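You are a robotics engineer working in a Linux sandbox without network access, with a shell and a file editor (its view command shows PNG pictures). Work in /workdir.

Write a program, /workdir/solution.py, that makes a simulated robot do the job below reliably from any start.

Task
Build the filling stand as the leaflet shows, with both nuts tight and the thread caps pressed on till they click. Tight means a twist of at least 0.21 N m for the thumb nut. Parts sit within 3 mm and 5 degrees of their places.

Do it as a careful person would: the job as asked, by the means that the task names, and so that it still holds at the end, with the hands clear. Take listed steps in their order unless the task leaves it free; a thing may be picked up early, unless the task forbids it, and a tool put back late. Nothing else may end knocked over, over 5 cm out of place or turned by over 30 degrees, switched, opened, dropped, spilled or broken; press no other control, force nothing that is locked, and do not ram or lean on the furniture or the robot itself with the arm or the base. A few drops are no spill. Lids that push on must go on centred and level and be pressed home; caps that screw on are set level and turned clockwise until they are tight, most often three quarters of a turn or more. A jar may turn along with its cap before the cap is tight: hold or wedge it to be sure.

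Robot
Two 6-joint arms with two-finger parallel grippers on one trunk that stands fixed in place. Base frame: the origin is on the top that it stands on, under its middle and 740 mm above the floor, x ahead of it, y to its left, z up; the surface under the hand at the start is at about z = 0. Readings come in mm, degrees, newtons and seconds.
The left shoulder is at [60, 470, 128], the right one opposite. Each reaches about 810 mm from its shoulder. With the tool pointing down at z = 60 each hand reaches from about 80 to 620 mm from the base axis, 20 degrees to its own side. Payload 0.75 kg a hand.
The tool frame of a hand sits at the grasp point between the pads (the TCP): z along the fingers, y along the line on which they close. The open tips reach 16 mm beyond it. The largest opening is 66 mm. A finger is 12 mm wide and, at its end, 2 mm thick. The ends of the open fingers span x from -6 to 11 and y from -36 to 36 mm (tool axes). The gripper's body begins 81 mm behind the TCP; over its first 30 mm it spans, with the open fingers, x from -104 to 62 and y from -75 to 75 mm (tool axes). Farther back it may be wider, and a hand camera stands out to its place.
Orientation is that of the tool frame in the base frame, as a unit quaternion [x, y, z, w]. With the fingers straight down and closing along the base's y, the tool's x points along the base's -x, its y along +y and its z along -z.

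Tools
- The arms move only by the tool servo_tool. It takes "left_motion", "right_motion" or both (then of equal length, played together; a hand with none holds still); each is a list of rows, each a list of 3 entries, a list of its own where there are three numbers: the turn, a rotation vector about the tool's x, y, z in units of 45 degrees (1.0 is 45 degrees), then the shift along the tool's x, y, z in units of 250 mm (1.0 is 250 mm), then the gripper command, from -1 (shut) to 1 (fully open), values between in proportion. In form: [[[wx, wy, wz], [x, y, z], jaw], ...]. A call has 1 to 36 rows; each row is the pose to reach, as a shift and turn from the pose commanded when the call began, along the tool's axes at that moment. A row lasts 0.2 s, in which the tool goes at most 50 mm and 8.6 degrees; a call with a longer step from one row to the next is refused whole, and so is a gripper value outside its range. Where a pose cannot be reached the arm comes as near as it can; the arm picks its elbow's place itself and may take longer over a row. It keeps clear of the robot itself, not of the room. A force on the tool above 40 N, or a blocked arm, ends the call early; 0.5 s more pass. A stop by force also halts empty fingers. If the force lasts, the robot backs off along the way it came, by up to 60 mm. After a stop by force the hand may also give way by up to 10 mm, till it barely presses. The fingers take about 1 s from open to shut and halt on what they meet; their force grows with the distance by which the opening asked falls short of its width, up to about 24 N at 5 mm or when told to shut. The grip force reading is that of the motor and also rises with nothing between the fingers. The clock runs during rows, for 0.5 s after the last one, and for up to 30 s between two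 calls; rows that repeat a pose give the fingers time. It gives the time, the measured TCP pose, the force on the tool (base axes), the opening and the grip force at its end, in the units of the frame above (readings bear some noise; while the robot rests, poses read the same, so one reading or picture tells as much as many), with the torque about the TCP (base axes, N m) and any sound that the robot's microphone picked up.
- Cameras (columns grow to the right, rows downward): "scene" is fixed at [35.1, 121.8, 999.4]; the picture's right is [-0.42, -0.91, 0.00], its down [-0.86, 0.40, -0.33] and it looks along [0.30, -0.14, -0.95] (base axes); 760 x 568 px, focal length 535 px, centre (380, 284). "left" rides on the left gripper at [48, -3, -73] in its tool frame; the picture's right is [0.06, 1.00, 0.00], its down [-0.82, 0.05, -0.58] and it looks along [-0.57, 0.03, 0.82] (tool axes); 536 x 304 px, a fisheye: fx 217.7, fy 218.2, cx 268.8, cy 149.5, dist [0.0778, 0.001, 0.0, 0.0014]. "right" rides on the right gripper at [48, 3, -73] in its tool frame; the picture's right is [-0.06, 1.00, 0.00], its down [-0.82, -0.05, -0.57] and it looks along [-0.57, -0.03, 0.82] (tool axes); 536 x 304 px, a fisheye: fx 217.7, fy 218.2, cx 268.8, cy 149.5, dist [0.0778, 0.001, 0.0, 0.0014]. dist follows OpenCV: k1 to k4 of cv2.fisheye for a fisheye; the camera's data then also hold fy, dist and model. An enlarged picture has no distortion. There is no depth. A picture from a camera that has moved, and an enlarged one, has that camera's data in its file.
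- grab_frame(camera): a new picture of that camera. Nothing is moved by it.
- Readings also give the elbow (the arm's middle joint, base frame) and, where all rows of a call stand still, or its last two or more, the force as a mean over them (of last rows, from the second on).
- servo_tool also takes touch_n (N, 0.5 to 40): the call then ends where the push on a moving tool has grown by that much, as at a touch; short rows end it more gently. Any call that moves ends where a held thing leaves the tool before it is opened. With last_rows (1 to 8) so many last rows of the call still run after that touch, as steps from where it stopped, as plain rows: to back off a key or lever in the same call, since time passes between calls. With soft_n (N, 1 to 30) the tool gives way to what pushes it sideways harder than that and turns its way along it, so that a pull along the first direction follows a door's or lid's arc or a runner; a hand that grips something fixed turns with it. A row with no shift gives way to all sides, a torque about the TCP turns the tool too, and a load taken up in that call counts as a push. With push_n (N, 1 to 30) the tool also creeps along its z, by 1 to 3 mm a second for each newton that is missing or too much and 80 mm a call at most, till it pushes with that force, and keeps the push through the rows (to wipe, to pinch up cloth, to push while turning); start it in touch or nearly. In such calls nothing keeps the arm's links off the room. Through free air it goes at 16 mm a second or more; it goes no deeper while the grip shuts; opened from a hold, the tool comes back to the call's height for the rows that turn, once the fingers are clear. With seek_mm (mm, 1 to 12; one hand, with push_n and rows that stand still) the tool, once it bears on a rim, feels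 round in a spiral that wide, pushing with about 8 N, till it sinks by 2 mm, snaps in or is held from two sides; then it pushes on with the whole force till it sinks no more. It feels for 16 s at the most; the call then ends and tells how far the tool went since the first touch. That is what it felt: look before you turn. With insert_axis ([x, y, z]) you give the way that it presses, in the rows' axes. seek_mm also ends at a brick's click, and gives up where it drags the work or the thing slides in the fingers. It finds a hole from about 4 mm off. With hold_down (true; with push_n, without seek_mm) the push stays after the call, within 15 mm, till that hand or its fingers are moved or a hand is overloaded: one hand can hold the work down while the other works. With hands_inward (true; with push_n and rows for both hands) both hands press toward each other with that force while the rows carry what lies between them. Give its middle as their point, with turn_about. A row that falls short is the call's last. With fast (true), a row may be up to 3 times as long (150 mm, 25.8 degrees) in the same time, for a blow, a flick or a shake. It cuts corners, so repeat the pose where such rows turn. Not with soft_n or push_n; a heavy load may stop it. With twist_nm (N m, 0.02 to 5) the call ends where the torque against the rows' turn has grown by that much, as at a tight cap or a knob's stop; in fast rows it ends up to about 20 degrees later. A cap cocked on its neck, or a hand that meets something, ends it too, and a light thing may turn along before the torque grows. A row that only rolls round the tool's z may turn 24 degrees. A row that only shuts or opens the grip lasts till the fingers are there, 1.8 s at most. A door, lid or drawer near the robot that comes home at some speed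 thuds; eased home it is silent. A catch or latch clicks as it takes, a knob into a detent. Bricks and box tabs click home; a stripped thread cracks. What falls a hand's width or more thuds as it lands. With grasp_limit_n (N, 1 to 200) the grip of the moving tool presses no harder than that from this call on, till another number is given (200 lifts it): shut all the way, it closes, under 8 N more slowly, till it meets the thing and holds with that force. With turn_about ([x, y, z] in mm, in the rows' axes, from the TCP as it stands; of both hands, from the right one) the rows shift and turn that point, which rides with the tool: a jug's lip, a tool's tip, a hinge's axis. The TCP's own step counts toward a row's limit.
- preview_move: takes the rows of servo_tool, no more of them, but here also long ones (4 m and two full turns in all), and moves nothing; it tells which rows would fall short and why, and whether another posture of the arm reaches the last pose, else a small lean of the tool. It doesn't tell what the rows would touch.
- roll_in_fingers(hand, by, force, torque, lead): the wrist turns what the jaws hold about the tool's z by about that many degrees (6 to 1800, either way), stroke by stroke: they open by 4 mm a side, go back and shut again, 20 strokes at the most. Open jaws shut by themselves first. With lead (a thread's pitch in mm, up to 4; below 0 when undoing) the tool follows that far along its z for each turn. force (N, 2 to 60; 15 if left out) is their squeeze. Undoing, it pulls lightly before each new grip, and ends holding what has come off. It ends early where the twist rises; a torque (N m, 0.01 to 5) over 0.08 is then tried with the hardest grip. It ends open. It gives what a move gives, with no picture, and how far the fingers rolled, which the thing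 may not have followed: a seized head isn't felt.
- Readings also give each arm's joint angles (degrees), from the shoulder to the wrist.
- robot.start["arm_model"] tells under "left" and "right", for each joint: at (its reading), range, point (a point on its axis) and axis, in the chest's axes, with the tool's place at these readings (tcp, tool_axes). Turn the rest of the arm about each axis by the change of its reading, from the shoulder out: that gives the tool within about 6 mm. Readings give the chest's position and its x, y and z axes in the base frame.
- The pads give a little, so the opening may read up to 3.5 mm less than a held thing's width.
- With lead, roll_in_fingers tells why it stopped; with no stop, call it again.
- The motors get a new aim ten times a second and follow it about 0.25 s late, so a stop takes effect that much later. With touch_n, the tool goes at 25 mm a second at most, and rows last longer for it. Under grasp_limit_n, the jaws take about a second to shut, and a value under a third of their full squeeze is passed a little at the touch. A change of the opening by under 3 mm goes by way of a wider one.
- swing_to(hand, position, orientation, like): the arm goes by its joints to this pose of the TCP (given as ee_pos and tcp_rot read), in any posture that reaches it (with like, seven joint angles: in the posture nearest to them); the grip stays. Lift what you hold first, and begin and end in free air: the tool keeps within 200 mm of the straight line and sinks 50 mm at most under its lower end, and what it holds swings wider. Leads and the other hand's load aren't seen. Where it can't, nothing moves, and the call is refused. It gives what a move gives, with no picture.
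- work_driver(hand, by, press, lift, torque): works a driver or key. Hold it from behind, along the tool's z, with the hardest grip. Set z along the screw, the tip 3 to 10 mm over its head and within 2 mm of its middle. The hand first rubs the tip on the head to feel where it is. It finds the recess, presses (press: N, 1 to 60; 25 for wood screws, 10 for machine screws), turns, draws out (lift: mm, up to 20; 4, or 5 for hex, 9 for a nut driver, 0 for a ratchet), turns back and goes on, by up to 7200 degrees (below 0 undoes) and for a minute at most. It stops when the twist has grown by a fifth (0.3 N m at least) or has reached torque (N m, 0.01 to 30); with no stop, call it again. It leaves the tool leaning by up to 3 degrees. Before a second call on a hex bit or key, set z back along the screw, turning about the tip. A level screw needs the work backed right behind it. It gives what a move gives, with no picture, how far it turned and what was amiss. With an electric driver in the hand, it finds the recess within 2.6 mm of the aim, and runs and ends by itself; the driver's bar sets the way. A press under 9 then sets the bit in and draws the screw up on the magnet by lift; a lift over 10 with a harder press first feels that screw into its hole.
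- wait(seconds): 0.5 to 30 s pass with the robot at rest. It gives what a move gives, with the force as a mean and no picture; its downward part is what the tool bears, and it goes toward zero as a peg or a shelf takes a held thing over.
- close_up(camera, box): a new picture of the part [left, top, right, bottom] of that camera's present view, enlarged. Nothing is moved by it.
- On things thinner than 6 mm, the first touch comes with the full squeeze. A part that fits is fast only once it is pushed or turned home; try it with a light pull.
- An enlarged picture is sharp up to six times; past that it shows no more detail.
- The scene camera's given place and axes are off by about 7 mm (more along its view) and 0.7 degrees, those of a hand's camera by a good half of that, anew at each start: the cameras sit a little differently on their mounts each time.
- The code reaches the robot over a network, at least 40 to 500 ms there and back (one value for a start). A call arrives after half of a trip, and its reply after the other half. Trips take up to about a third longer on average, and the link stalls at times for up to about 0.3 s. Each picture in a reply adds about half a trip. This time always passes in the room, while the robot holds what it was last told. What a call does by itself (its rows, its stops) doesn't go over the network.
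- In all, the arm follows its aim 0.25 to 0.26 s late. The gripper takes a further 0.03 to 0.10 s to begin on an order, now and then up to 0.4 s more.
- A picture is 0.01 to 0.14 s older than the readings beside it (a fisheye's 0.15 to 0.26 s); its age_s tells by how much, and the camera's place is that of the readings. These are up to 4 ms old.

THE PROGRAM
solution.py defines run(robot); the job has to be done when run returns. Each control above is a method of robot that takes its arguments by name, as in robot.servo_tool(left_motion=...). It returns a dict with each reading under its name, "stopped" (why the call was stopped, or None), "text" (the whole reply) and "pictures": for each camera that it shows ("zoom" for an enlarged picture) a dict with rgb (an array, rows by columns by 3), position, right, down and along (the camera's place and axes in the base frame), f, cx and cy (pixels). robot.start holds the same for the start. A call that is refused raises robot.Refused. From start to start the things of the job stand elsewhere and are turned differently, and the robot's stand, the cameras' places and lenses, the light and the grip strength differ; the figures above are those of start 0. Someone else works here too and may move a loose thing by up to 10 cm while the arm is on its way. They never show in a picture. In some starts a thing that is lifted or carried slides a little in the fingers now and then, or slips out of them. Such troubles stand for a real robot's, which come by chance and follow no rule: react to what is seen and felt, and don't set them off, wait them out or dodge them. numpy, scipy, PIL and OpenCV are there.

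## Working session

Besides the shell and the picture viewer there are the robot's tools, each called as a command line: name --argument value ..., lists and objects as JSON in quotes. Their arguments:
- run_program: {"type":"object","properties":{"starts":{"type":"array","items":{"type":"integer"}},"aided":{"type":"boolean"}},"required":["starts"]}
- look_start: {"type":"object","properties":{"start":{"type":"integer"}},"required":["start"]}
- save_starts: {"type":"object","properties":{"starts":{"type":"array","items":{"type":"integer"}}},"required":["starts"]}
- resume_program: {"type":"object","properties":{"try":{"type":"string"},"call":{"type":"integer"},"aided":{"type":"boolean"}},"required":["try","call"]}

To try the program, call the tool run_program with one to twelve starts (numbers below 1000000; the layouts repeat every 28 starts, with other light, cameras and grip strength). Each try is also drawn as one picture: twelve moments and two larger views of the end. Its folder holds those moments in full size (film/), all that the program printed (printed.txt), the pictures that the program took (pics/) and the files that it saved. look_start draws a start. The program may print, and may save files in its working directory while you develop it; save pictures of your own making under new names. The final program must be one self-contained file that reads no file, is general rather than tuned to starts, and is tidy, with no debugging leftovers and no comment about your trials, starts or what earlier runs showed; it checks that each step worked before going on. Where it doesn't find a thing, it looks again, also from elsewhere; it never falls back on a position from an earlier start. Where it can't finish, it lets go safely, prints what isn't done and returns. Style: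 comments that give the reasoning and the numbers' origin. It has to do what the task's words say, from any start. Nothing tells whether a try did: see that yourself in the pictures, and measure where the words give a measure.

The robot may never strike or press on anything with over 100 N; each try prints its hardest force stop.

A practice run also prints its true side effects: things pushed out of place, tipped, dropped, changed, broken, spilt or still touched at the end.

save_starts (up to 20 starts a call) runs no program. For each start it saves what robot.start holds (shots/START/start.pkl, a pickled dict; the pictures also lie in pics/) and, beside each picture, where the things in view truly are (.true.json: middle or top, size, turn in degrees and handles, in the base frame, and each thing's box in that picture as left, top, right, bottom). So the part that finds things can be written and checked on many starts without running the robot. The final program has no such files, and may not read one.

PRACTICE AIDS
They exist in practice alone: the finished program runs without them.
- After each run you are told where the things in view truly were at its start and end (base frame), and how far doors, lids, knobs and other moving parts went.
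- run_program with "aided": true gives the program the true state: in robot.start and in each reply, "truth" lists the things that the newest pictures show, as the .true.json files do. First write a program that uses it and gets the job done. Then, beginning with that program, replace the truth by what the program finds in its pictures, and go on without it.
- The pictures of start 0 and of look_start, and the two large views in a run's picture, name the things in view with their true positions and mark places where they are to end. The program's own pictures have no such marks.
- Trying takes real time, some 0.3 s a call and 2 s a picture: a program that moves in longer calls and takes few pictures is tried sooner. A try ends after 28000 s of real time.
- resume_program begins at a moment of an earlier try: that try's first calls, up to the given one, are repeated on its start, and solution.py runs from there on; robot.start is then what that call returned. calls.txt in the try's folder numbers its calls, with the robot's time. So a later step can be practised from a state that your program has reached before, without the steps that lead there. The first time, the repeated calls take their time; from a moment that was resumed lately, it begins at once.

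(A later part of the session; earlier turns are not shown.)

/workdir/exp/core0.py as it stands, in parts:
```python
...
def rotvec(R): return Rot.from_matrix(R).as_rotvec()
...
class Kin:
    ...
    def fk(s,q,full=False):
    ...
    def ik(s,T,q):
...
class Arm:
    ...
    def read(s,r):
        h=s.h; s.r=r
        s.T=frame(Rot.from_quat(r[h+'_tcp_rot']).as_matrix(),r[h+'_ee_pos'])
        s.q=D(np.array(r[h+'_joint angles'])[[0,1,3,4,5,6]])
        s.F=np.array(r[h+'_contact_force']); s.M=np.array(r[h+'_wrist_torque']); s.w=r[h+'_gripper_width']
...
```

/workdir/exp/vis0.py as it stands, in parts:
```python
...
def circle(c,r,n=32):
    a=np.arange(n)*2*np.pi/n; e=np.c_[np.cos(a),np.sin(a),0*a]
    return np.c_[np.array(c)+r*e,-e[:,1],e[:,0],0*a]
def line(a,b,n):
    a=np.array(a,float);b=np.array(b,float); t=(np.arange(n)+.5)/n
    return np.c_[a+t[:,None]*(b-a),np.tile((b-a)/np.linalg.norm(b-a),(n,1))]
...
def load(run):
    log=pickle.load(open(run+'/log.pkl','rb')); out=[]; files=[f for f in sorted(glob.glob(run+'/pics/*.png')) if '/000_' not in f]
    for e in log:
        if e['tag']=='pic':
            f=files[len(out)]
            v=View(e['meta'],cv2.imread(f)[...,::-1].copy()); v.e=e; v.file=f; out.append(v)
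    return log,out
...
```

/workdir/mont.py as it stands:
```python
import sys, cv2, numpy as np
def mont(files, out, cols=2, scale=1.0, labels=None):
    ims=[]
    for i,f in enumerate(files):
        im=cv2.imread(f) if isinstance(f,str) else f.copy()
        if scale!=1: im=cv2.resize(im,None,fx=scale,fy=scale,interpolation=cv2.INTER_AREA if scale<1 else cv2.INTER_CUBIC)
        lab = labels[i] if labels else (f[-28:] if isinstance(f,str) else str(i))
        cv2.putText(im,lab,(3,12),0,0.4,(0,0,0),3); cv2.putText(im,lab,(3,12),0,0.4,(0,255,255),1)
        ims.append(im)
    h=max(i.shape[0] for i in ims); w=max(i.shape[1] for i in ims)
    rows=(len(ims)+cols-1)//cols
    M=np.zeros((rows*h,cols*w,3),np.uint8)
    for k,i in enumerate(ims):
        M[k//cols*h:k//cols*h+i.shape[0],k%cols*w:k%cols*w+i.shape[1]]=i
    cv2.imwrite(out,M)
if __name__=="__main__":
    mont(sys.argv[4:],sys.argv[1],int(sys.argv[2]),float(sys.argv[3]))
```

run_program --starts '[2,10,7,16]'

```text
start 2: the program crashed; ended at 48 s after 32 calls; force stops 0; side effects: none; picture: runs/007_start2/film.png
truly, at the start (base frame, mm): stand base middle [325.0, -102.0, 111.0], turned -88.0 degrees; drip tray middle [428.0, -115.0, 11.0], turned -90.0 degrees; uncapped bottle middle [62.0, -130.0, 77.0], turned -69.0 degrees; filling funnel middle [485.0, 151.0, 39.0], turned -103.0 degrees; funnel rail middle [499.0, -107.0, 18.0], turned -91.0 degrees; uncapped bottle middle [123.0, -266.0, 77.0], turned 26.0 degrees; filling funnel middle [216.0, -73.0, 39.0], turned 95.0 degrees; strainer middle [322.0, -423.0, 9.0], turned 54.0 degrees; strainer middle [260.0, -331.0, 9.0], turned -141.0 degrees; uncapped bottle middle [418.0, -364.0, 77.0], turned -74.0 degrees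; filling funnel middle [208.0, 15.0, 39.0], turned 85.0 degrees; funnel lid middle [374.0, 204.0, 13.0], turned 91.0 degrees; funnel lid middle [102.0, 102.0, 13.0], turned -129.0 degrees; spacer middle [198.0, -273.0, 25.0], turned 60.0 degrees; strainer middle [408.0, -463.0, 9.0], turned -52.0 degrees; spacer middle [202.0, -205.0, 25.0], turned -60.0 degrees
truly, at the end (base frame, mm): stand base middle [324.0, -102.0, 111.0], turned -88.0 degrees; drip tray middle [428.0, -115.0, 11.0], turned -90.0 degrees; uncapped bottle middle [62.0, -130.0, 77.0], turned -69.0 degrees; filling funnel middle [485.0, 151.0, 39.0], turned -103.0 degrees; funnel rail middle [499.0, -107.0, 18.0], turned -91.0 degrees; uncapped bottle middle [123.0, -266.0, 77.0], turned 26.0 degrees; filling funnel middle [216.0, -73.0, 39.0], turned 95.0 degrees; strainer middle [322.0, -423.0, 9.0], turned 54.0 degrees; strainer middle [260.0, -331.0, 9.0], turned -141.0 degrees; uncapped bottle middle [418.0, -364.0, 77.0], turned -74.0 degrees; filling funnel middle [208.0, 15.0, 39.0], turned 85.0 degrees; funnel lid middle [374.0, 204.0, 13.0], turned 91.0 degrees; funnel lid middle [102.0, 102.0, 13.0], turned -129.0 degrees; spacer middle [198.0, -273.0, 25.0], turned 60.0 degrees; strainer middle [408.0, -463.0, 9.0], turned -52.0 degrees; spacer middle [202.0, -205.0, 25.0], turned -60.0 degrees
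Traceback (most recent call last):
  File "solution.py", line 150, in run
    _run(_Guard(robot, DOG_LIMIT))
    ~~~~^^^^^^^^^^^^^^^^^^^^^^^^^^
  File "solution.py", line 92, in run
    R.swing(T0); off=np.zeros(6)
    ~~~~~~~^^^^
  File "solution.py", line 58, in swing
    r=s.robot.swing_to(hand=s.h,position=list(T[:3,3]),orientation=list(Rot.from_matrix(T[:3,:3]).as_quat()))
  File "solution.py", line 139, in call
    return f(**k)
Refused: it found no way there; nothing moved

start 10: the program crashed; ended at 87 s after 32 calls; force stops 0; side effects: none; picture: runs/007_start10/film.png
truly, at the start (base frame, mm): stand base middle [312.0, -119.0, 111.0], turned -92.0 degrees; drip tray middle [428.0, -115.0, 11.0], turned -90.0 degrees; uncapped bottle middle [554.0, -403.0, 77.0], turned 109.0 degrees; filling funnel middle [654.0, 170.0, 39.0], turned -4.0 degrees; funnel rail middle [500.0, -104.0, 18.0], turned -91.0 degrees; uncapped bottle middle [89.0, -151.0, 77.0], turned 50.0 degrees; filling funnel middle [505.0, 168.0, 39.0], turned -31.0 degrees; strainer middle [319.0, -425.0, 9.0], turned -58.0 degrees; strainer middle [137.0, -340.0, 9.0], turned 107.0 degrees; uncapped bottle middle [249.0, -341.0, 77.0], turned -49.0 degrees; filling funnel middle [260.0, 97.0, 41.0], turned -90.0 degrees; funnel lid middle [414.0, 209.0, 13.0], turned -104.0 degrees; funnel lid middle [65.0, 148.0, 13.0], turned -124.0 degrees; spacer middle [314.0, -319.0, 25.0], turned -9.0 degrees; strainer middle [494.0, -296.0, 9.0], turned 100.0 degrees; spacer middle [436.0, -417.0, 25.0], turned -14.0 degrees
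truly, at the end (base frame, mm): stand base middle [312.0, -119.0, 111.0], turned -92.0 degrees; drip tray middle [428.0, -115.0, 11.0], turned -90.0 degrees; uncapped bottle middle [554.0, -403.0, 77.0], turned 109.0 degrees; filling funnel middle [654.0, 170.0, 39.0], turned -4.0 degrees; funnel rail middle [500.0, -104.0, 18.0], turned -91.0 degrees; uncapped bottle middle [89.0, -151.0, 77.0], turned 50.0 degrees; filling funnel middle [505.0, 168.0, 39.0], turned -31.0 degrees; strainer middle [319.0, -425.0, 9.0], turned -58.0 degrees; strainer middle [137.0, -340.0, 9.0], turned 107.0 degrees; uncapped bottle middle [249.0, -341.0, 77.0], turned -49.0 degrees; filling funnel middle [260.0, 97.0, 41.0], turned -90.0 degrees; funnel lid middle [414.0, 209.0, 13.0], turned -104.0 degrees; funnel lid middle [65.0, 148.0, 13.0], turned -124.0 degrees; spacer middle [314.0, -319.0, 25.0], turned -9.0 degrees; strainer middle [494.0, -296.0, 9.0], turned 100.0 degrees; spacer middle [436.0, -417.0, 25.0], turned -14.0 degrees
Traceback (most recent call last):
  File "solution.py", line 150, in run
    _run(_Guard(robot, DOG_LIMIT))
    ~~~~^^^^^^^^^^^^^^^^^^^^^^^^^^
  File "solution.py", line 92, in run
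    R.swing(T0); off=np.zeros(6)
    ~~~~~~~^^^^
  File "solution.py", line 58, in swing
    r=s.robot.swing_to(hand=s.h,position=list(T[:3,3]),orientation=list(Rot.from_matrix(T[:3,:3]).as_quat()))
  File "solution.py", line 139, in call
    return f(**k)
Refused: it found no way there; nothing moved

start 7: the program crashed; ended at 42 s after 32 calls; force stops 0; side effects: none; picture: runs/007_start7/film.png
truly, at the start (base frame, mm): stand base middle [313.0, -140.0, 111.0], turned -90.0 degrees; drip tray middle [421.0, -140.0, 11.0], turned -90.0 degrees; uncapped bottle middle [496.0, -322.0, 77.0], turned -154.0 degrees; filling funnel middle [42.0, 152.0, 39.0], turned 102.0 degrees; funnel rail middle [509.0, -115.0, 18.0], turned -90.0 degrees; uncapped bottle middle [145.0, -336.0, 77.0], turned -28.0 degrees; filling funnel middle [93.0, 9.0, 39.0], turned -96.0 degrees; strainer middle [130.0, -252.0, 9.0], turned 121.0 degrees; strainer middle [466.0, -403.0, 9.0], turned -15.0 degrees; uncapped bottle middle [391.0, -475.0, 77.0], turned 101.0 degrees; filling funnel middle [80.0, -98.0, 39.0], turned 83.0 degrees; funnel lid middle [435.0, 178.0, 13.0], turned 121.0 degrees; funnel lid middle [504.0, 283.0, 13.0], turned -135.0 degrees; spacer middle [236.0, -120.0, 25.0], turned 133.0 degrees; strainer middle [252.0, -456.0, 9.0], turned 16.0 degrees; spacer middle [360.0, -371.0, 25.0], turned -3.0 degrees
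truly, at the end (base frame, mm): stand base middle [313.0, -140.0, 111.0], turned -90.0 degrees; drip tray middle [421.0, -140.0, 11.0], turned -90.0 degrees; uncapped bottle middle [496.0, -322.0, 77.0], turned -154.0 degrees; filling funnel middle [42.0, 152.0, 39.0], turned 102.0 degrees; funnel rail middle [509.0, -115.0, 18.0], turned -90.0 degrees; uncapped bottle middle [145.0, -336.0, 77.0], turned -28.0 degrees; filling funnel middle [93.0, 9.0, 39.0], turned -96.0 degrees; strainer middle [130.0, -252.0, 9.0], turned 121.0 degrees; strainer middle [466.0, -403.0, 9.0], turned -15.0 degrees; uncapped bottle middle [391.0, -475.0, 77.0], turned 101.0 degrees; filling funnel middle [80.0, -98.0, 39.0], turned 83.0 degrees; funnel lid middle [435.0, 178.0, 13.0], turned 121.0 degrees; funnel lid middle [504.0, 283.0, 13.0], turned -135.0 degrees; spacer middle [236.0, -120.0, 25.0], turned 133.0 degrees; strainer middle [252.0, -456.0, 9.0], turned 16.0 degrees; spacer middle [360.0, -371.0, 25.0], turned -3.0 degrees
Traceback (most recent call last):
  File "solution.py", line 150, in run
    _run(_Guard(robot, DOG_LIMIT))
    ~~~~^^^^^^^^^^^^^^^^^^^^^^^^^^
  File "solution.py", line 92, in run
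    R.swing(T0); off=np.zeros(6)
    ~~~~~~~^^^^
  File "solution.py", line 58, in swing
    r=s.robot.swing_to(hand=s.h,position=list(T[:3,3]),orientation=list(Rot.from_matrix(T[:3,:3]).as_quat()))
  File "solution.py", line 139, in call
    return f(**k)
Refused: it found no way there; nothing moved

start 16: the program crashed; ended at 32 s after 32 calls; force stops 0; side effects: none; picture: runs/007_start16/film.png
truly, at the start (base frame, mm): stand base middle [308.0, -132.0, 111.0], turned -94.0 degrees; drip tray middle [424.0, -111.0, 11.0], turned -86.0 degrees; uncapped bottle middle [270.0, -345.0, 77.0], turned -94.0 degrees; filling funnel middle [483.0, 99.0, 39.0], turned -93.0 degrees; funnel rail middle [509.0, -115.0, 18.0], turned -90.0 degrees; uncapped bottle middle [532.0, -454.0, 77.0], turned 75.0 degrees; filling funnel middle [115.0, 142.0, 39.0], turned -12.0 degrees; strainer middle [358.0, -462.0, 9.0], turned 148.0 degrees; strainer middle [434.0, -397.0, 9.0], turned -92.0 degrees; uncapped bottle middle [351.0, -355.0, 77.0], turned -164.0 degrees; filling funnel middle [135.0, 23.0, 39.0], turned -153.0 degrees; funnel lid middle [449.0, 234.0, 13.0], turned 2.0 degrees; funnel lid middle [539.0, 224.0, 13.0], turned -39.0 degrees; spacer middle [89.0, -195.0, 25.0], turned -1.0 degrees; strainer middle [189.0, -450.0, 9.0], turned -145.0 degrees; spacer middle [193.0, -144.0, 25.0], turned 50.0 degrees
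truly, at the end (base frame, mm): stand base middle [308.0, -132.0, 111.0], turned -94.0 degrees; drip tray middle [424.0, -111.0, 11.0], turned -86.0 degrees; uncapped bottle middle [270.0, -345.0, 77.0], turned -94.0 degrees; filling funnel middle [483.0, 99.0, 39.0], turned -93.0 degrees; funnel rail middle [509.0, -115.0, 18.0], turned -90.0 degrees; uncapped bottle middle [532.0, -454.0, 77.0], turned 75.0 degrees; filling funnel middle [115.0, 142.0, 39.0], turned -12.0 degrees; strainer middle [358.0, -462.0, 9.0], turned 148.0 degrees; strainer middle [434.0, -397.0, 9.0], turned -92.0 degrees; uncapped bottle middle [351.0, -355.0, 77.0], turned -164.0 degrees; filling funnel middle [135.0, 23.0, 39.0], turned -153.0 degrees; funnel lid middle [449.0, 234.0, 13.0], turned 2.0 degrees; funnel lid middle [539.0, 224.0, 13.0], turned -39.0 degrees; spacer middle [89.0, -195.0, 25.0], turned -1.0 degrees; strainer middle [189.0, -450.0, 9.0], turned -145.0 degrees; spacer middle [193.0, -144.0, 25.0], turned 50.0 degrees
Traceback (most recent call last):
  File "solution.py", line 150, in run
    _run(_Guard(robot, DOG_LIMIT))
    ~~~~^^^^^^^^^^^^^^^^^^^^^^^^^^
  File "solution.py", line 92, in run
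    R.swing(T0); off=np.zeros(6)
    ~~~~~~~^^^^
  File "solution.py", line 58, in swing
    r=s.robot.swing_to(hand=s.h,position=list(T[:3,3]),orientation=list(Rot.from_matrix(T[:3,:3]).as_quat()))
  File "solution.py", line 139, in call
    return f(**k)
Refused: it found no way there; nothing moved
```

```bash
cd /workdir; python3 - <<'EOF'
import pickle,numpy as np
np.set_printoptions(suppress=True,linewidth=200,formatter={'float':lambda x:'%5.2f'%x})
for s in [2,10,7,16]:
    m,res,log=pickle.load(open(f'runs/007_start{s}/log.pkl','rb')); r=np.array(res)
    print('mode',m,'lateral err by iteration'); print(np.hypot(r[...,0],r[...,1]).T)
    print(' rms it2-4',np.sqrt((r[:,2:5]**2).mean((0,1))),'creep',(r[:,5]-r[:,4]).mean(0)[:3],(r[:,5]-r[:,4]).std(0)[:3])
EOF
```

```text
mode 0 lateral err by iteration
[[ 4.14  1.67  1.28  1.43  0.66]
 [ 1.83  1.78  1.47  1.35  1.82]
 [ 0.34  0.38  1.09  0.61  0.59]
 [ 0.17  0.97  1.09  0.93  1.85]
 [ 0.60  0.17  0.39  0.83  0.28]
 [ 0.62  0.22  0.26  0.75  0.69]]
 rms it2-4 [ 0.53  0.62  0.89  0.13  0.11  0.21  0.15  0.19  0.22] creep [-0.08 -0.26 -0.00] [ 0.04  0.08  0.11]
mode 1 lateral err by iteration
[[ 3.29  1.15  0.64  0.11  1.29]
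 [ 1.24  1.20  0.45  0.11  0.56]
 [ 2.02  0.66  0.08  0.57  0.67]
 [ 0.74  0.62  0.27  1.09  1.33]
 [ 0.12  0.26  0.79  0.32  1.29]
 [ 0.06  0.26  0.67  0.33  1.29]]
 rms it2-4 [ 0.65  0.60  0.75  0.11  0.14  0.15  0.09  0.11  0.13] creep [ 0.00  0.04  0.08] [ 0.06  0.05  0.10]
mode 2 lateral err by iteration
[[ 4.82  0.42  1.15  1.20  0.93]
 [ 0.50  1.99  0.58  1.03  1.73]
 [ 1.32  0.35  1.00  1.49  1.03]
 [ 1.54  1.37  0.64  0.39  1.94]
 [ 0.64  0.83  0.65  0.72  0.81]
 [ 0.82  1.96  1.36  1.15  1.67]]
 rms it2-4 [ 0.79  0.73  0.70  0.18  0.17  0.29  0.14  0.22  0.23] creep [ 0.16 -0.98  0.04] [ 0.31  0.15  0.14]
mode 3 lateral err by iteration
[[ 3.90  1.23  1.13  1.40  2.33]
 [ 0.43  0.61  1.14  1.89  0.59]
 [ 1.12  0.24  0.56  0.43  0.77]
 [ 0.55  0.38  0.30  0.57  1.25]
 [ 1.10  0.51  0.47  0.23  0.51]
 [ 1.01  0.47  0.64  0.14  0.57]]
 rms it2-4 [ 0.47  0.49  2.51  0.09  0.24  0.24  0.09  0.11  0.13] creep [-0.06 -0.04 -0.20] [ 0.08  0.10  0.09]
```

```bash
cd /workdir; cat > tmp/lag3.py <<'EOF'
exec(open('/workdir/exp/vis0.py').read())
np.set_printoptions(suppress=True,linewidth=220,formatter={'float':lambda x:'%5.2f'%x})
ims=[]
for st,run in [(2,'007'),(10,'007'),(7,'007'),(2,'006'),(10,'006')]:
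    S=pickle.load(open(f'shots/{st}/start.pkl','rb')); log=pickle.load(open(f'runs/{run}_start{st}/log.pkl','rb')); k=Kin(S['arm_model']['right'],np.array(S['chest position']))
    if run=='007': log=[d for d in log[2] if d['tag']=='rows']
    else: log=[d for d in log if d['tag']=='stair'][24:]
    Q=[];C=[]
    for d in log:
        T,J,_=k.fk(d['q'],True); e=np.r_[d['T'][:3,3]-T[:3,3],rotvec(d['T'][:3,:3]@T[:3,:3].T)]; W=1/np.array([.1]*3+[.001]*3)
        q=d['q']+np.linalg.solve((J*W[:,None]).T@(J*W[:,None])+np.eye(6)/.0007**2,(J*W[:,None]).T@(e*W))
        Q.append(q); C.append(k.ik(d['cmd'],d['q'])[0])
    Q=np.degrees(Q);C=np.degrees(C); Q-=Q.mean(0); C-=C.mean(0)
    for j in range(6):
        im=np.full((260,260,3),255,np.uint8); P=(np.c_[C[:,j],-Q[:,j]]*85+130).astype(int)
        for g in np.arange(-1.5,1.6,.5): cv2.line(im,(0,int(130+85*g)),(260,int(130+85*g)),(225,)*3); cv2.line(im,(int(130+85*g),0),(int(130+85*g),260),(225,)*3)
        if run=='006': cv2.polylines(im,[P.astype(np.int32)],False,(0,150,0))
        for p in P: cv2.circle(im,tuple(p.tolist()),2,(0,0,255),-1)
        ims.append(im)
from mont import mont
mont(ims,'tmp/a.png',6)
EOF
python3 tmp/lag3.py
```

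```text
(no output)
```

View /workdir/tmp/a.png

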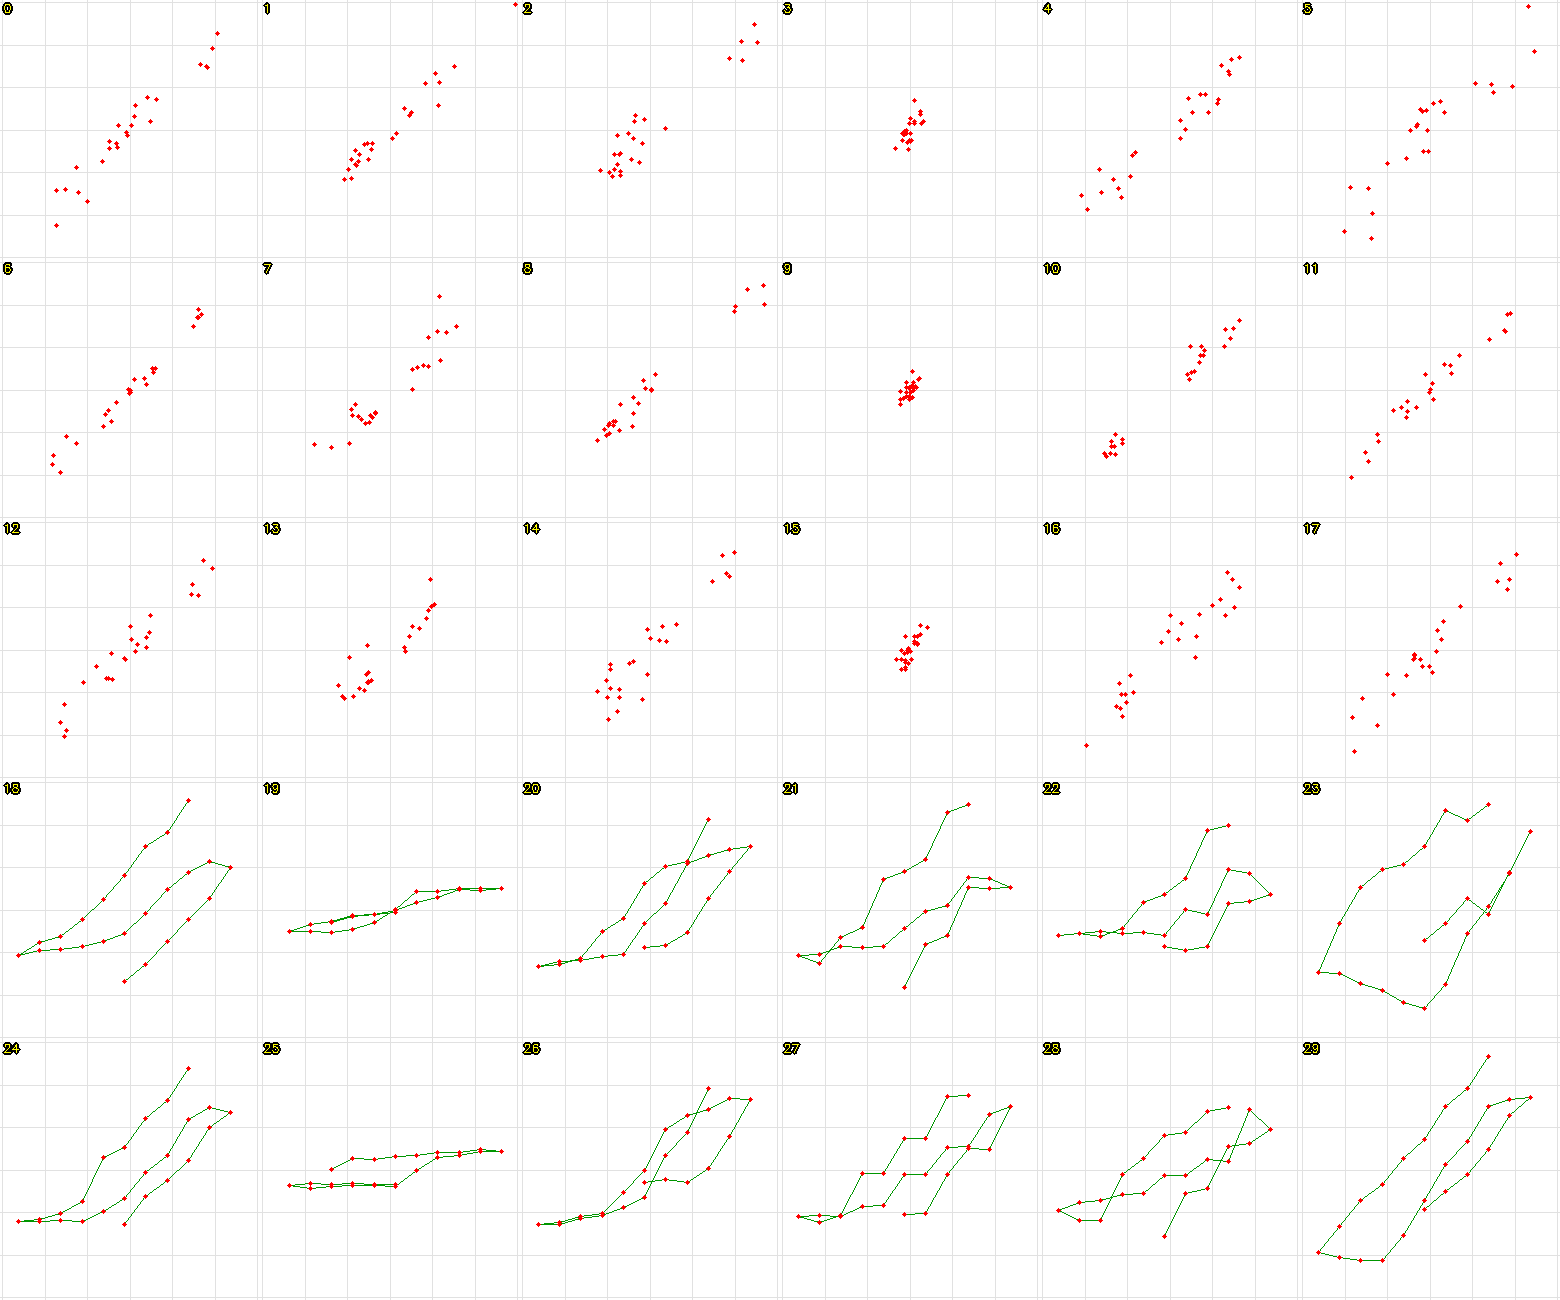

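```bash
cd /workdir; ls; ls exp tmp runs src
```

```text
exp
mont.py
pics
runs
shots
solution.py
src
start0
tmp
exp:
core0.py
dog.py
e1.py
e2.py
e3.py
vis0.py

runs:
002_start0
003_start0
003_start2
003_start3
005_start0
005_start1
005_start3
005_start9
006_start10
006_start18
006_start2
007_start10
007_start16
007_start2
007_start7

src:

tmp:
a.png
b.png
ba.py
ba0.pkl
ba1.pkl
ba3.pkl
ba9.pkl
em.py
lag.py
lag2.py
lag3.py
m1.py
```

```bash
cd /workdir; cat exp/core0.py; cat exp/vis0.py; cat exp/dog.py
```

```text
import numpy as np, time, pickle, os
import cv2
from scipy.spatial.transform import Rotation as Rot
def rot(v): return Rot.from_rotvec(v).as_matrix()
def rotvec(R): return Rot.from_matrix(R).as_rotvec()
def frame(R,p):
    T=np.eye(4); T[:3,:3]=R; T[:3,3]=p; return T
def inv(T): return frame(T[:3,:3].T,-T[:3,:3].T@T[:3,3])
D=np.radians
def Rz(a): return rot([0,0,a])
def Ry(a): return rot([0,a,0])
def Rx(a): return rot([a,0,0])
def down(yaw,tilt=0,roll=0):
    """yaw: heading of tool -x; tilt: fingers lean toward that heading"""
    return Rz(D(yaw))@Ry(-D(tilt))@Rx(D(roll))@np.diag([-1.,1,-1])
COUNT=[0]
class Kin:
    def __init__(s,model,chest):
        idx=[0,1,3,4,5,6]
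        s.q0=D(np.array(model['at'])[idx]); s.lim=D(np.array(model['range'])[idx])
        s.pt=np.array(model['point'])[idx]+chest; s.ax=np.array(model['axis'])[idx]; s.ax/=np.linalg.norm(s.ax,axis=1)[:,None]
        R=Rot.from_matrix(np.array(model['tool_axes']).T).as_matrix()
        s.T0=frame(R,np.array(model['tcp'])+chest)
    def fk(s,q,full=False):
        T=np.eye(4); P=[];A=[]
        for j in range(6):
            P.append(T[:3,:3]@s.pt[j]+T[:3,3]); A.append(T[:3,:3]@s.ax[j])
            R=cv2.Rodrigues(s.ax[j]*(q[j]-s.q0[j]))[0]
            T=T@frame(R,s.pt[j]-R@s.pt[j])
        T=T@s.T0
        if full:
            P=np.array(P);A=np.array(A)
            return T,np.vstack([np.cross(A,T[:3,3]-P).T,A.T]),P
        return T
    def ik(s,T,q):
        q=np.array(q,float)
        for i in range(60):
            C,J,_=s.fk(q,True)
            e=np.r_[T[:3,3]-C[:3,3],200*rotvec(T[:3,:3]@C[:3,:3].T)]
            if np.abs(e).max()<1e-3: break
            J=J.copy(); J[3:]*=200
            dq=np.linalg.solve(J.T@J+25*np.eye(6),J.T@e)
            q+=dq*min(1,0.3/np.abs(dq).max())
        return q,np.abs(e).max()
class Arm:
    def __init__(s,robot,h,log):
        s.robot=robot;s.h=h;s.log=log
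        s.k=Kin(robot.start['arm_model'][h],np.array(robot.start['chest position']))
        s.read(robot.start); s.cmd=s.T.copy(); s.jaw=1
    def read(s,r):
        h=s.h; s.r=r
        s.T=frame(Rot.from_quat(r[h+'_tcp_rot']).as_matrix(),r[h+'_ee_pos'])
        s.q=D(np.array(r[h+'_joint angles'])[[0,1,3,4,5,6]])
        s.F=np.array(r[h+'_contact_force']); s.M=np.array(r[h+'_wrist_torque']); s.w=r[h+'_gripper_width']
    def rec(s,tag,**k):
        s.log.append(dict(tag=tag,h=s.h,T=s.T,q=s.q,F=s.F,M=s.M,cmd=s.cmd.copy(),w=s.w,t=s.r['time'],stopped=s.r['stopped'],**k))
    def swing(s,T):
        r=s.robot.swing_to(hand=s.h,position=list(T[:3,3]),orientation=list(Rot.from_matrix(T[:3,:3]).as_quat()))
        s.read(r); s.cmd=T.copy(); s.rec('swing')
    def rows(s,Ts,jaw=None,**k):
        if jaw is not None: s.jaw=jaw
        for i in range(0,len(Ts),36):
            rows=[]
            for T in Ts[i:i+36]:
                d=inv(s.cmd)@T
                rows.append([list(rotvec(d[:3,:3])/D(45)),list(d[:3,3]/250),float(s.jaw)])
            r=s.robot.servo_tool(**{s.h+'_motion':rows},**k)
            s.read(r); s.cmd=T.copy(); s.rec('rows')
            if r['stopped']: break
        return r
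    def line(s,T,step=40,hold=0,**k):
        v=rotvec(s.cmd[:3,:3].T@T[:3,:3]); d=T[:3,3]-s.cmd[:3,3]
        n=int(max(1,np.ceil(np.linalg.norm(d)/step),np.ceil(np.linalg.norm(v)/D(8))))
        Ts=[frame(s.cmd[:3,:3]@rot(v*(i+1)/n),s.cmd[:3,3]+d*(i+1)/n) for i in range(n)]
        return s.rows(Ts+[T]*hold,**k)
    def wait(s,t=0.5):
        s.read(s.robot.wait(seconds=t)); s.rec('wait')
    def pic(s,box=None,cam=None,tag=''):
        cam=cam or s.h
        r=s.robot.grab_frame(camera=cam) if box is None else s.robot.close_up(camera=cam,box=list(box))
        p=list(r['pictures'].values())[0]
        s.n=COUNT[0]
        s.rec('pic',cam=cam,box=box,n=s.n,meta={k:v for k,v in p.items() if k!='rgb'},truth=r.get('truth'),name=tag)
        return p
import sys; sys.path.insert(0,'/workdir')
import sys,json,glob
exec(open('/workdir/exp/core0.py').read())
class View:
    def __init__(s,m,rgb):
        s.rgb=rgb; s.T=frame(Rot.from_matrix(np.array([m['right'],m['down'],m['along']]).T).as_matrix(),m['position'])
        s.f=np.array([m['f'],m.get('fy',m['f'])]); s.c=np.array([m['cx'],m['cy']])-0.5*OFF; s.dist=m.get('dist') if m.get('model')=='fisheye' else None
        lab=cv2.cvtColor(rgb.astype(np.float32)/255,cv2.COLOR_RGB2Lab)
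        s.lab=cv2.GaussianBlur(lab,(0,0),0.6); s.h,s.w=rgb.shape[:2]
        s.mask=np.ones((s.h,s.w),bool)
    def pix(s,C):
        if s.dist is None: return C[...,:2]/np.maximum(C[...,2:],1e-3)*s.f+s.c
        r=np.hypot(C[...,0],C[...,1])+1e-9; t=np.arctan2(r,C[...,2]); t2=t*t; k=s.dist
        return C[...,:2]*(t*(1+t2*(k[0]+t2*(k[1]+t2*(k[2]+t2*k[3]))))/r)[...,None]*s.f+s.c
    def project(s,P,T=None):
        T=s.T if T is None else T
        return s.pix((P-T[:3,3])@T[:3,:3])
    def ok(s,uv,m=2):
        g=(uv[...,0]>m)&(uv[...,0]<s.w-1-m)&(uv[...,1]>m)&(uv[...,1]<s.h-1-m)
        i=np.clip(uv,0,[s.w-1,s.h-1]).round().astype(int)
        return g&s.mask[i[...,1],i[...,0]]
    def search(s,uv,n,K,gmin=1.0):
        t=np.arange(-K-2,K+3,dtype=np.float32)
        G=(uv[:,None]+t[None,:,None]*n[:,None]).astype(np.float32)
        tg=np.c_[-n[:,1],n[:,0]].astype(np.float32)[:,None]
        pr=sum(cv2.remap(s.lab,G+k*tg,None,cv2.INTER_LINEAR,borderMode=cv2.BORDER_REPLICATE) for k in(-1,0,1))/3
        g=np.linalg.norm(pr[:,2:]-pr[:,:-2],axis=2)/2
        a,b,c=g[:,:-2],g[:,1:-1],g[:,2:]
        sc=np.where((b>=a)&(b>c)&(b>gmin),np.sqrt(b)*np.exp(-0.5*(t[2:-2]/(0.6*K))**2),0)
        j=sc.argmax(1); i=np.arange(len(uv))
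        a,b,c=a[i,j],b[i,j],c[i,j]
        return t[2:-2][j]+0.5*(a-c)/np.minimum(a-2*b+c,-1e-6),np.where(sc[i,j]>0,b/(b+3),0)
    def channels(s,sig):
        gx=cv2.Sobel(s.lab,-1,1,0)/8; gy=cv2.Sobel(s.lab,-1,0,1)/8
        out=[]
        for k in range(8):
            a=k*np.pi/8; g=np.linalg.norm(gx*np.cos(a)+gy*np.sin(a),axis=2); h=np.linalg.norm(gy*np.cos(a)-gx*np.sin(a),axis=2)
            e=np.maximum(g-1.5*h,0); e=(e/(e+2))*s.mask
            e=cv2.GaussianBlur(e.astype(np.float32),(0,0),sig); out.append(e-cv2.GaussianBlur(e,(0,0),4*sig))
        return np.array(out)
OFF=1
def circle(c,r,n=32):
    a=np.arange(n)*2*np.pi/n; e=np.c_[np.cos(a),np.sin(a),0*a]
    return np.c_[np.array(c)+r*e,-e[:,1],e[:,0],0*a]
def line(a,b,n):
    a=np.array(a,float);b=np.array(b,float); t=(np.arange(n)+.5)/n
    return np.c_[a+t[:,None]*(b-a),np.tile((b-a)/np.linalg.norm(b-a),(n,1))]
def sides(c,r,z0,z1,eye,n):
    d=eye[:2]-c; L=np.linalg.norm(d); a=np.arctan2(d[1],d[0]); b=np.arccos(min(1,r/L))
    return np.vstack([line([*(c+r*np.array([np.cos(a+s*b),np.sin(a+s*b)])),z0],[*(c+r*np.array([np.cos(a+s*b),np.sin(a+s*b)])),z1],n) for s in(1,-1)])
def rect(l,w,z,n=30):
    C=[[l/2,w/2,z],[-l/2,w/2,z],[-l/2,-w/2,z],[l/2,-w/2,z]]
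    return np.vstack([line(C[i],C[(i+1)%4],n if i%2==0 else max(4,int(n*w/l))) for i in range(4)])
def place(E,T): return np.c_[E[:,:3]@T[:3,:3].T+T[:3,3],E[:,3:]@T[:3,:3].T]
def pl(o): return frame(Rz(D(o[2])),[o[0],o[1],0])
def normals(v,E,T=None):
    uv=v.project(E[:,:3],T); t=v.project(E[:,:3]+0.1*E[:,3:],T)-uv; t/=np.linalg.norm(t,axis=1)[:,None]+1e-9
    return uv,np.c_[t[:,1],-t[:,0]]
def load(run):
    log=pickle.load(open(run+'/log.pkl','rb')); out=[]; files=[f for f in sorted(glob.glob(run+'/pics/*.png')) if '/000_' not in f]
    for e in log:
        if e['tag']=='pic':
            f=files[len(out)]
            v=View(e['meta'],cv2.imread(f)[...,::-1].copy()); v.e=e; v.file=f; out.append(v)
    return log,out
def draw(v,E,T=None,s=2,col=(0,255,255),im=None):
    if im is None: im=cv2.resize(v.rgb[...,::-1].copy(),None,fx=s,fy=s,interpolation=cv2.INTER_CUBIC)
    for u in v.project(E[:,:3],T):
        if np.abs(u).max()<3000: cv2.circle(im,tuple(np.round(((u+.5)*s-.5)*8).astype(int).tolist()),6,col,-1,cv2.LINE_AA,3)
    return im


# ---- development watchdog: bounds the real time of a try and counts calls ----
import signal as _signal, time as _time
class _Late(BaseException):
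    pass
class _Guard:
    def __init__(self, robot, limit):
        self.__dict__.update(inner=robot, end=_time.time() + limit, start=robot.start, Refused=robot.Refused)
    def __getattr__(self, name):
        f = getattr(self.inner, name)
        def call(**k):
            if _time.time() > self.end:
                raise _Late('real-time limit of the development build')
            _signal.alarm(400)
            COUNT[0] += 1
            try:
                return f(**k)
            except self.Refused:
                raise
        return call
_run = run
def run(robot):
    def late(*a):
        raise _Late('no progress for 400 s')
    _signal.signal(_signal.SIGALRM, late)
    _signal.alarm(400)
    try:
        _run(_Guard(robot, DOG_LIMIT))
    except _Late as e:
        print('WATCHDOG', e)
    finally:
        _signal.alarm(0)
```

```bash
cd /workdir; ls runs/006_start18/pics | grep png; ls runs/005_start1/pics | grep png | head -12; cat exp/e2.py; cat mont.py
```

```text
000_left.png
000_right.png
000_scene.png
002_zoom.png
003_zoom.png
004_zoom.png
005_zoom.png
006_zoom.png
007_zoom.png
008_zoom.png
010_zoom.png
011_zoom.png
012_zoom.png
013_zoom.png
015_right.png
018_right.png
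020_right.png
023_right.png
025_right.png
026_zoom.png
027_zoom.png
028_zoom.png
000_left.png
000_right.png
000_scene.png
003_scene.png
004_zoom.png
005_zoom.png
006_zoom.png
007_zoom.png
008_zoom.png
010_right.png
013_right.png
015_right.png
def run(robot):
    log=[]
    R=Arm(robot,'right',log); L=Arm(robot,'left',log)
    sc=robot.start['pictures']['scene']
    def box(c,half):
        d=np.array(c)-sc['position']; z=d@sc['along']
        u=sc['cx']+sc['f']*(d@sc['right'])/z; v=sc['cy']+sc['f']*(d@sc['down'])/z; s=max(47,half*sc['f']/z)
        return [max(0,int(u-s*1.33)),max(0,int(v-s)),min(760,int(u+s*1.33)),min(568,int(v+s))]
    try:
        if sc['position'][1]>600:
            R.swing(frame(down(-10),[250,-520,330]))
            seen=set()
            for t in robot.start['truth']:
                if t['name'] in('filling funnel','uncapped bottle','strainer','funnel lid','spacer') and (t['name'] not in seen or t['name']=='filling funnel'):
                    seen.add(t['name']); R.pic(box(t['centre'],70),cam='scene',tag=t['name'])
            for c in [(318,13,190),(318,-10,30),(200,-100,0),(200,-300,0)]: R.pic(box(c,60),cam='scene')
            for j in [1,.5,0,-.5,-1]:
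                R.rows([R.cmd]*6,jaw=j); R.pic(); print(j,R.w,R.r['right_finger_force'])
            R.pic([0,0,536,304]); R.pic([118,0,418,300]); R.pic([218,50,318,150])
            return
        for T in [frame(down(30),[300,-220,280]),frame(down(50,20),[310,-50,270])]:
            R.line(T)
            for i in range(4): R.wait(.5)
            q=R.k.ik(R.cmd,R.q)[0]; sg=np.array([1,-1,1,1,1,1])
            for s in [1]*6+[-1]*10+[1]*8:
                q=q+sg*s*D(.25); R.rows([R.k.fk(q)]); log[-1]['tag']='stair'
            for i in range(3): R.wait(1)
            for rep in range(2):
                A=D(np.array([.5,.9,.9,.5,.6,.7]))*sg
                R.rows([R.k.fk(q+A*(-1)**(i+rep)*(1-i/6)) for i in range(6) for _ in range(2)]+[R.k.fk(q)]); log[-1]['tag']='dither'; R.wait(1)
    finally:
        pickle.dump(log,open('log.pkl','wb'))
import sys, cv2, numpy as np
def mont(files, out, cols=2, scale=1.0, labels=None):
    ims=[]
    for i,f in enumerate(files):
        im=cv2.imread(f) if isinstance(f,str) else f.copy()
        if scale!=1: im=cv2.resize(im,None,fx=scale,fy=scale,interpolation=cv2.INTER_AREA if scale<1 else cv2.INTER_CUBIC)
        lab = labels[i] if labels else (f[-28:] if isinstance(f,str) else str(i))
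        cv2.putText(im,lab,(3,12),0,0.4,(0,0,0),3); cv2.putText(im,lab,(3,12),0,0.4,(0,255,255),1)
        ims.append(im)
    h=max(i.shape[0] for i in ims); w=max(i.shape[1] for i in ims)
    rows=(len(ims)+cols-1)//cols
    M=np.zeros((rows*h,cols*w,3),np.uint8)
    for k,i in enumerate(ims):
        M[k//cols*h:k//cols*h+i.shape[0],k%cols*w:k%cols*w+i.shape[1]]=i
    cv2.imwrite(out,M)
if __name__=="__main__":
    mont(sys.argv[4:],sys.argv[1],int(sys.argv[2]),float(sys.argv[3]))
```

View /workdir/start0/pics/000_scene.png

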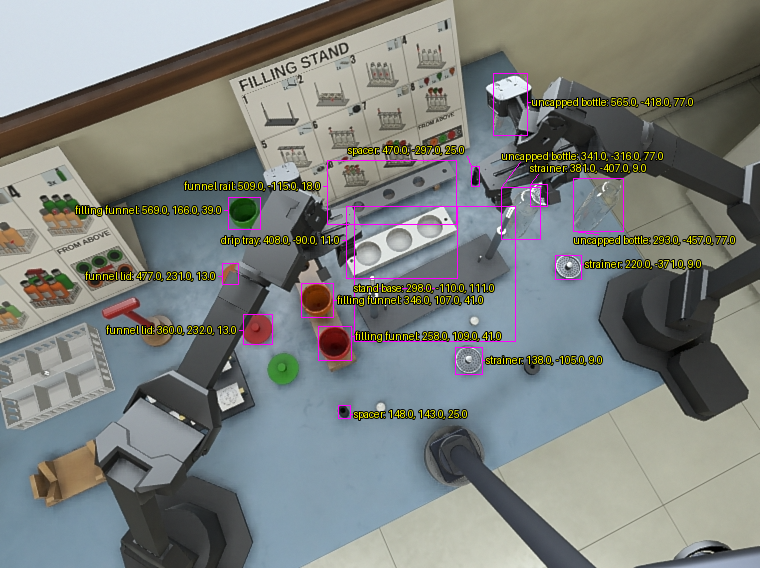

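```bash
cd /workdir; P=runs/006_start18/pics; python3 mont.py tmp/a.png 4 0.55 $P/00[2-8]_zoom.png $P/01[0-3]_zoom.png; python3 mont.py tmp/b.png 3 1 $P/01[58]_right.png $P/02[035]_right.png $P/026_zoom.png $P/027_zoom.png $P/028_zoom.png
```

```text
(no output)
```

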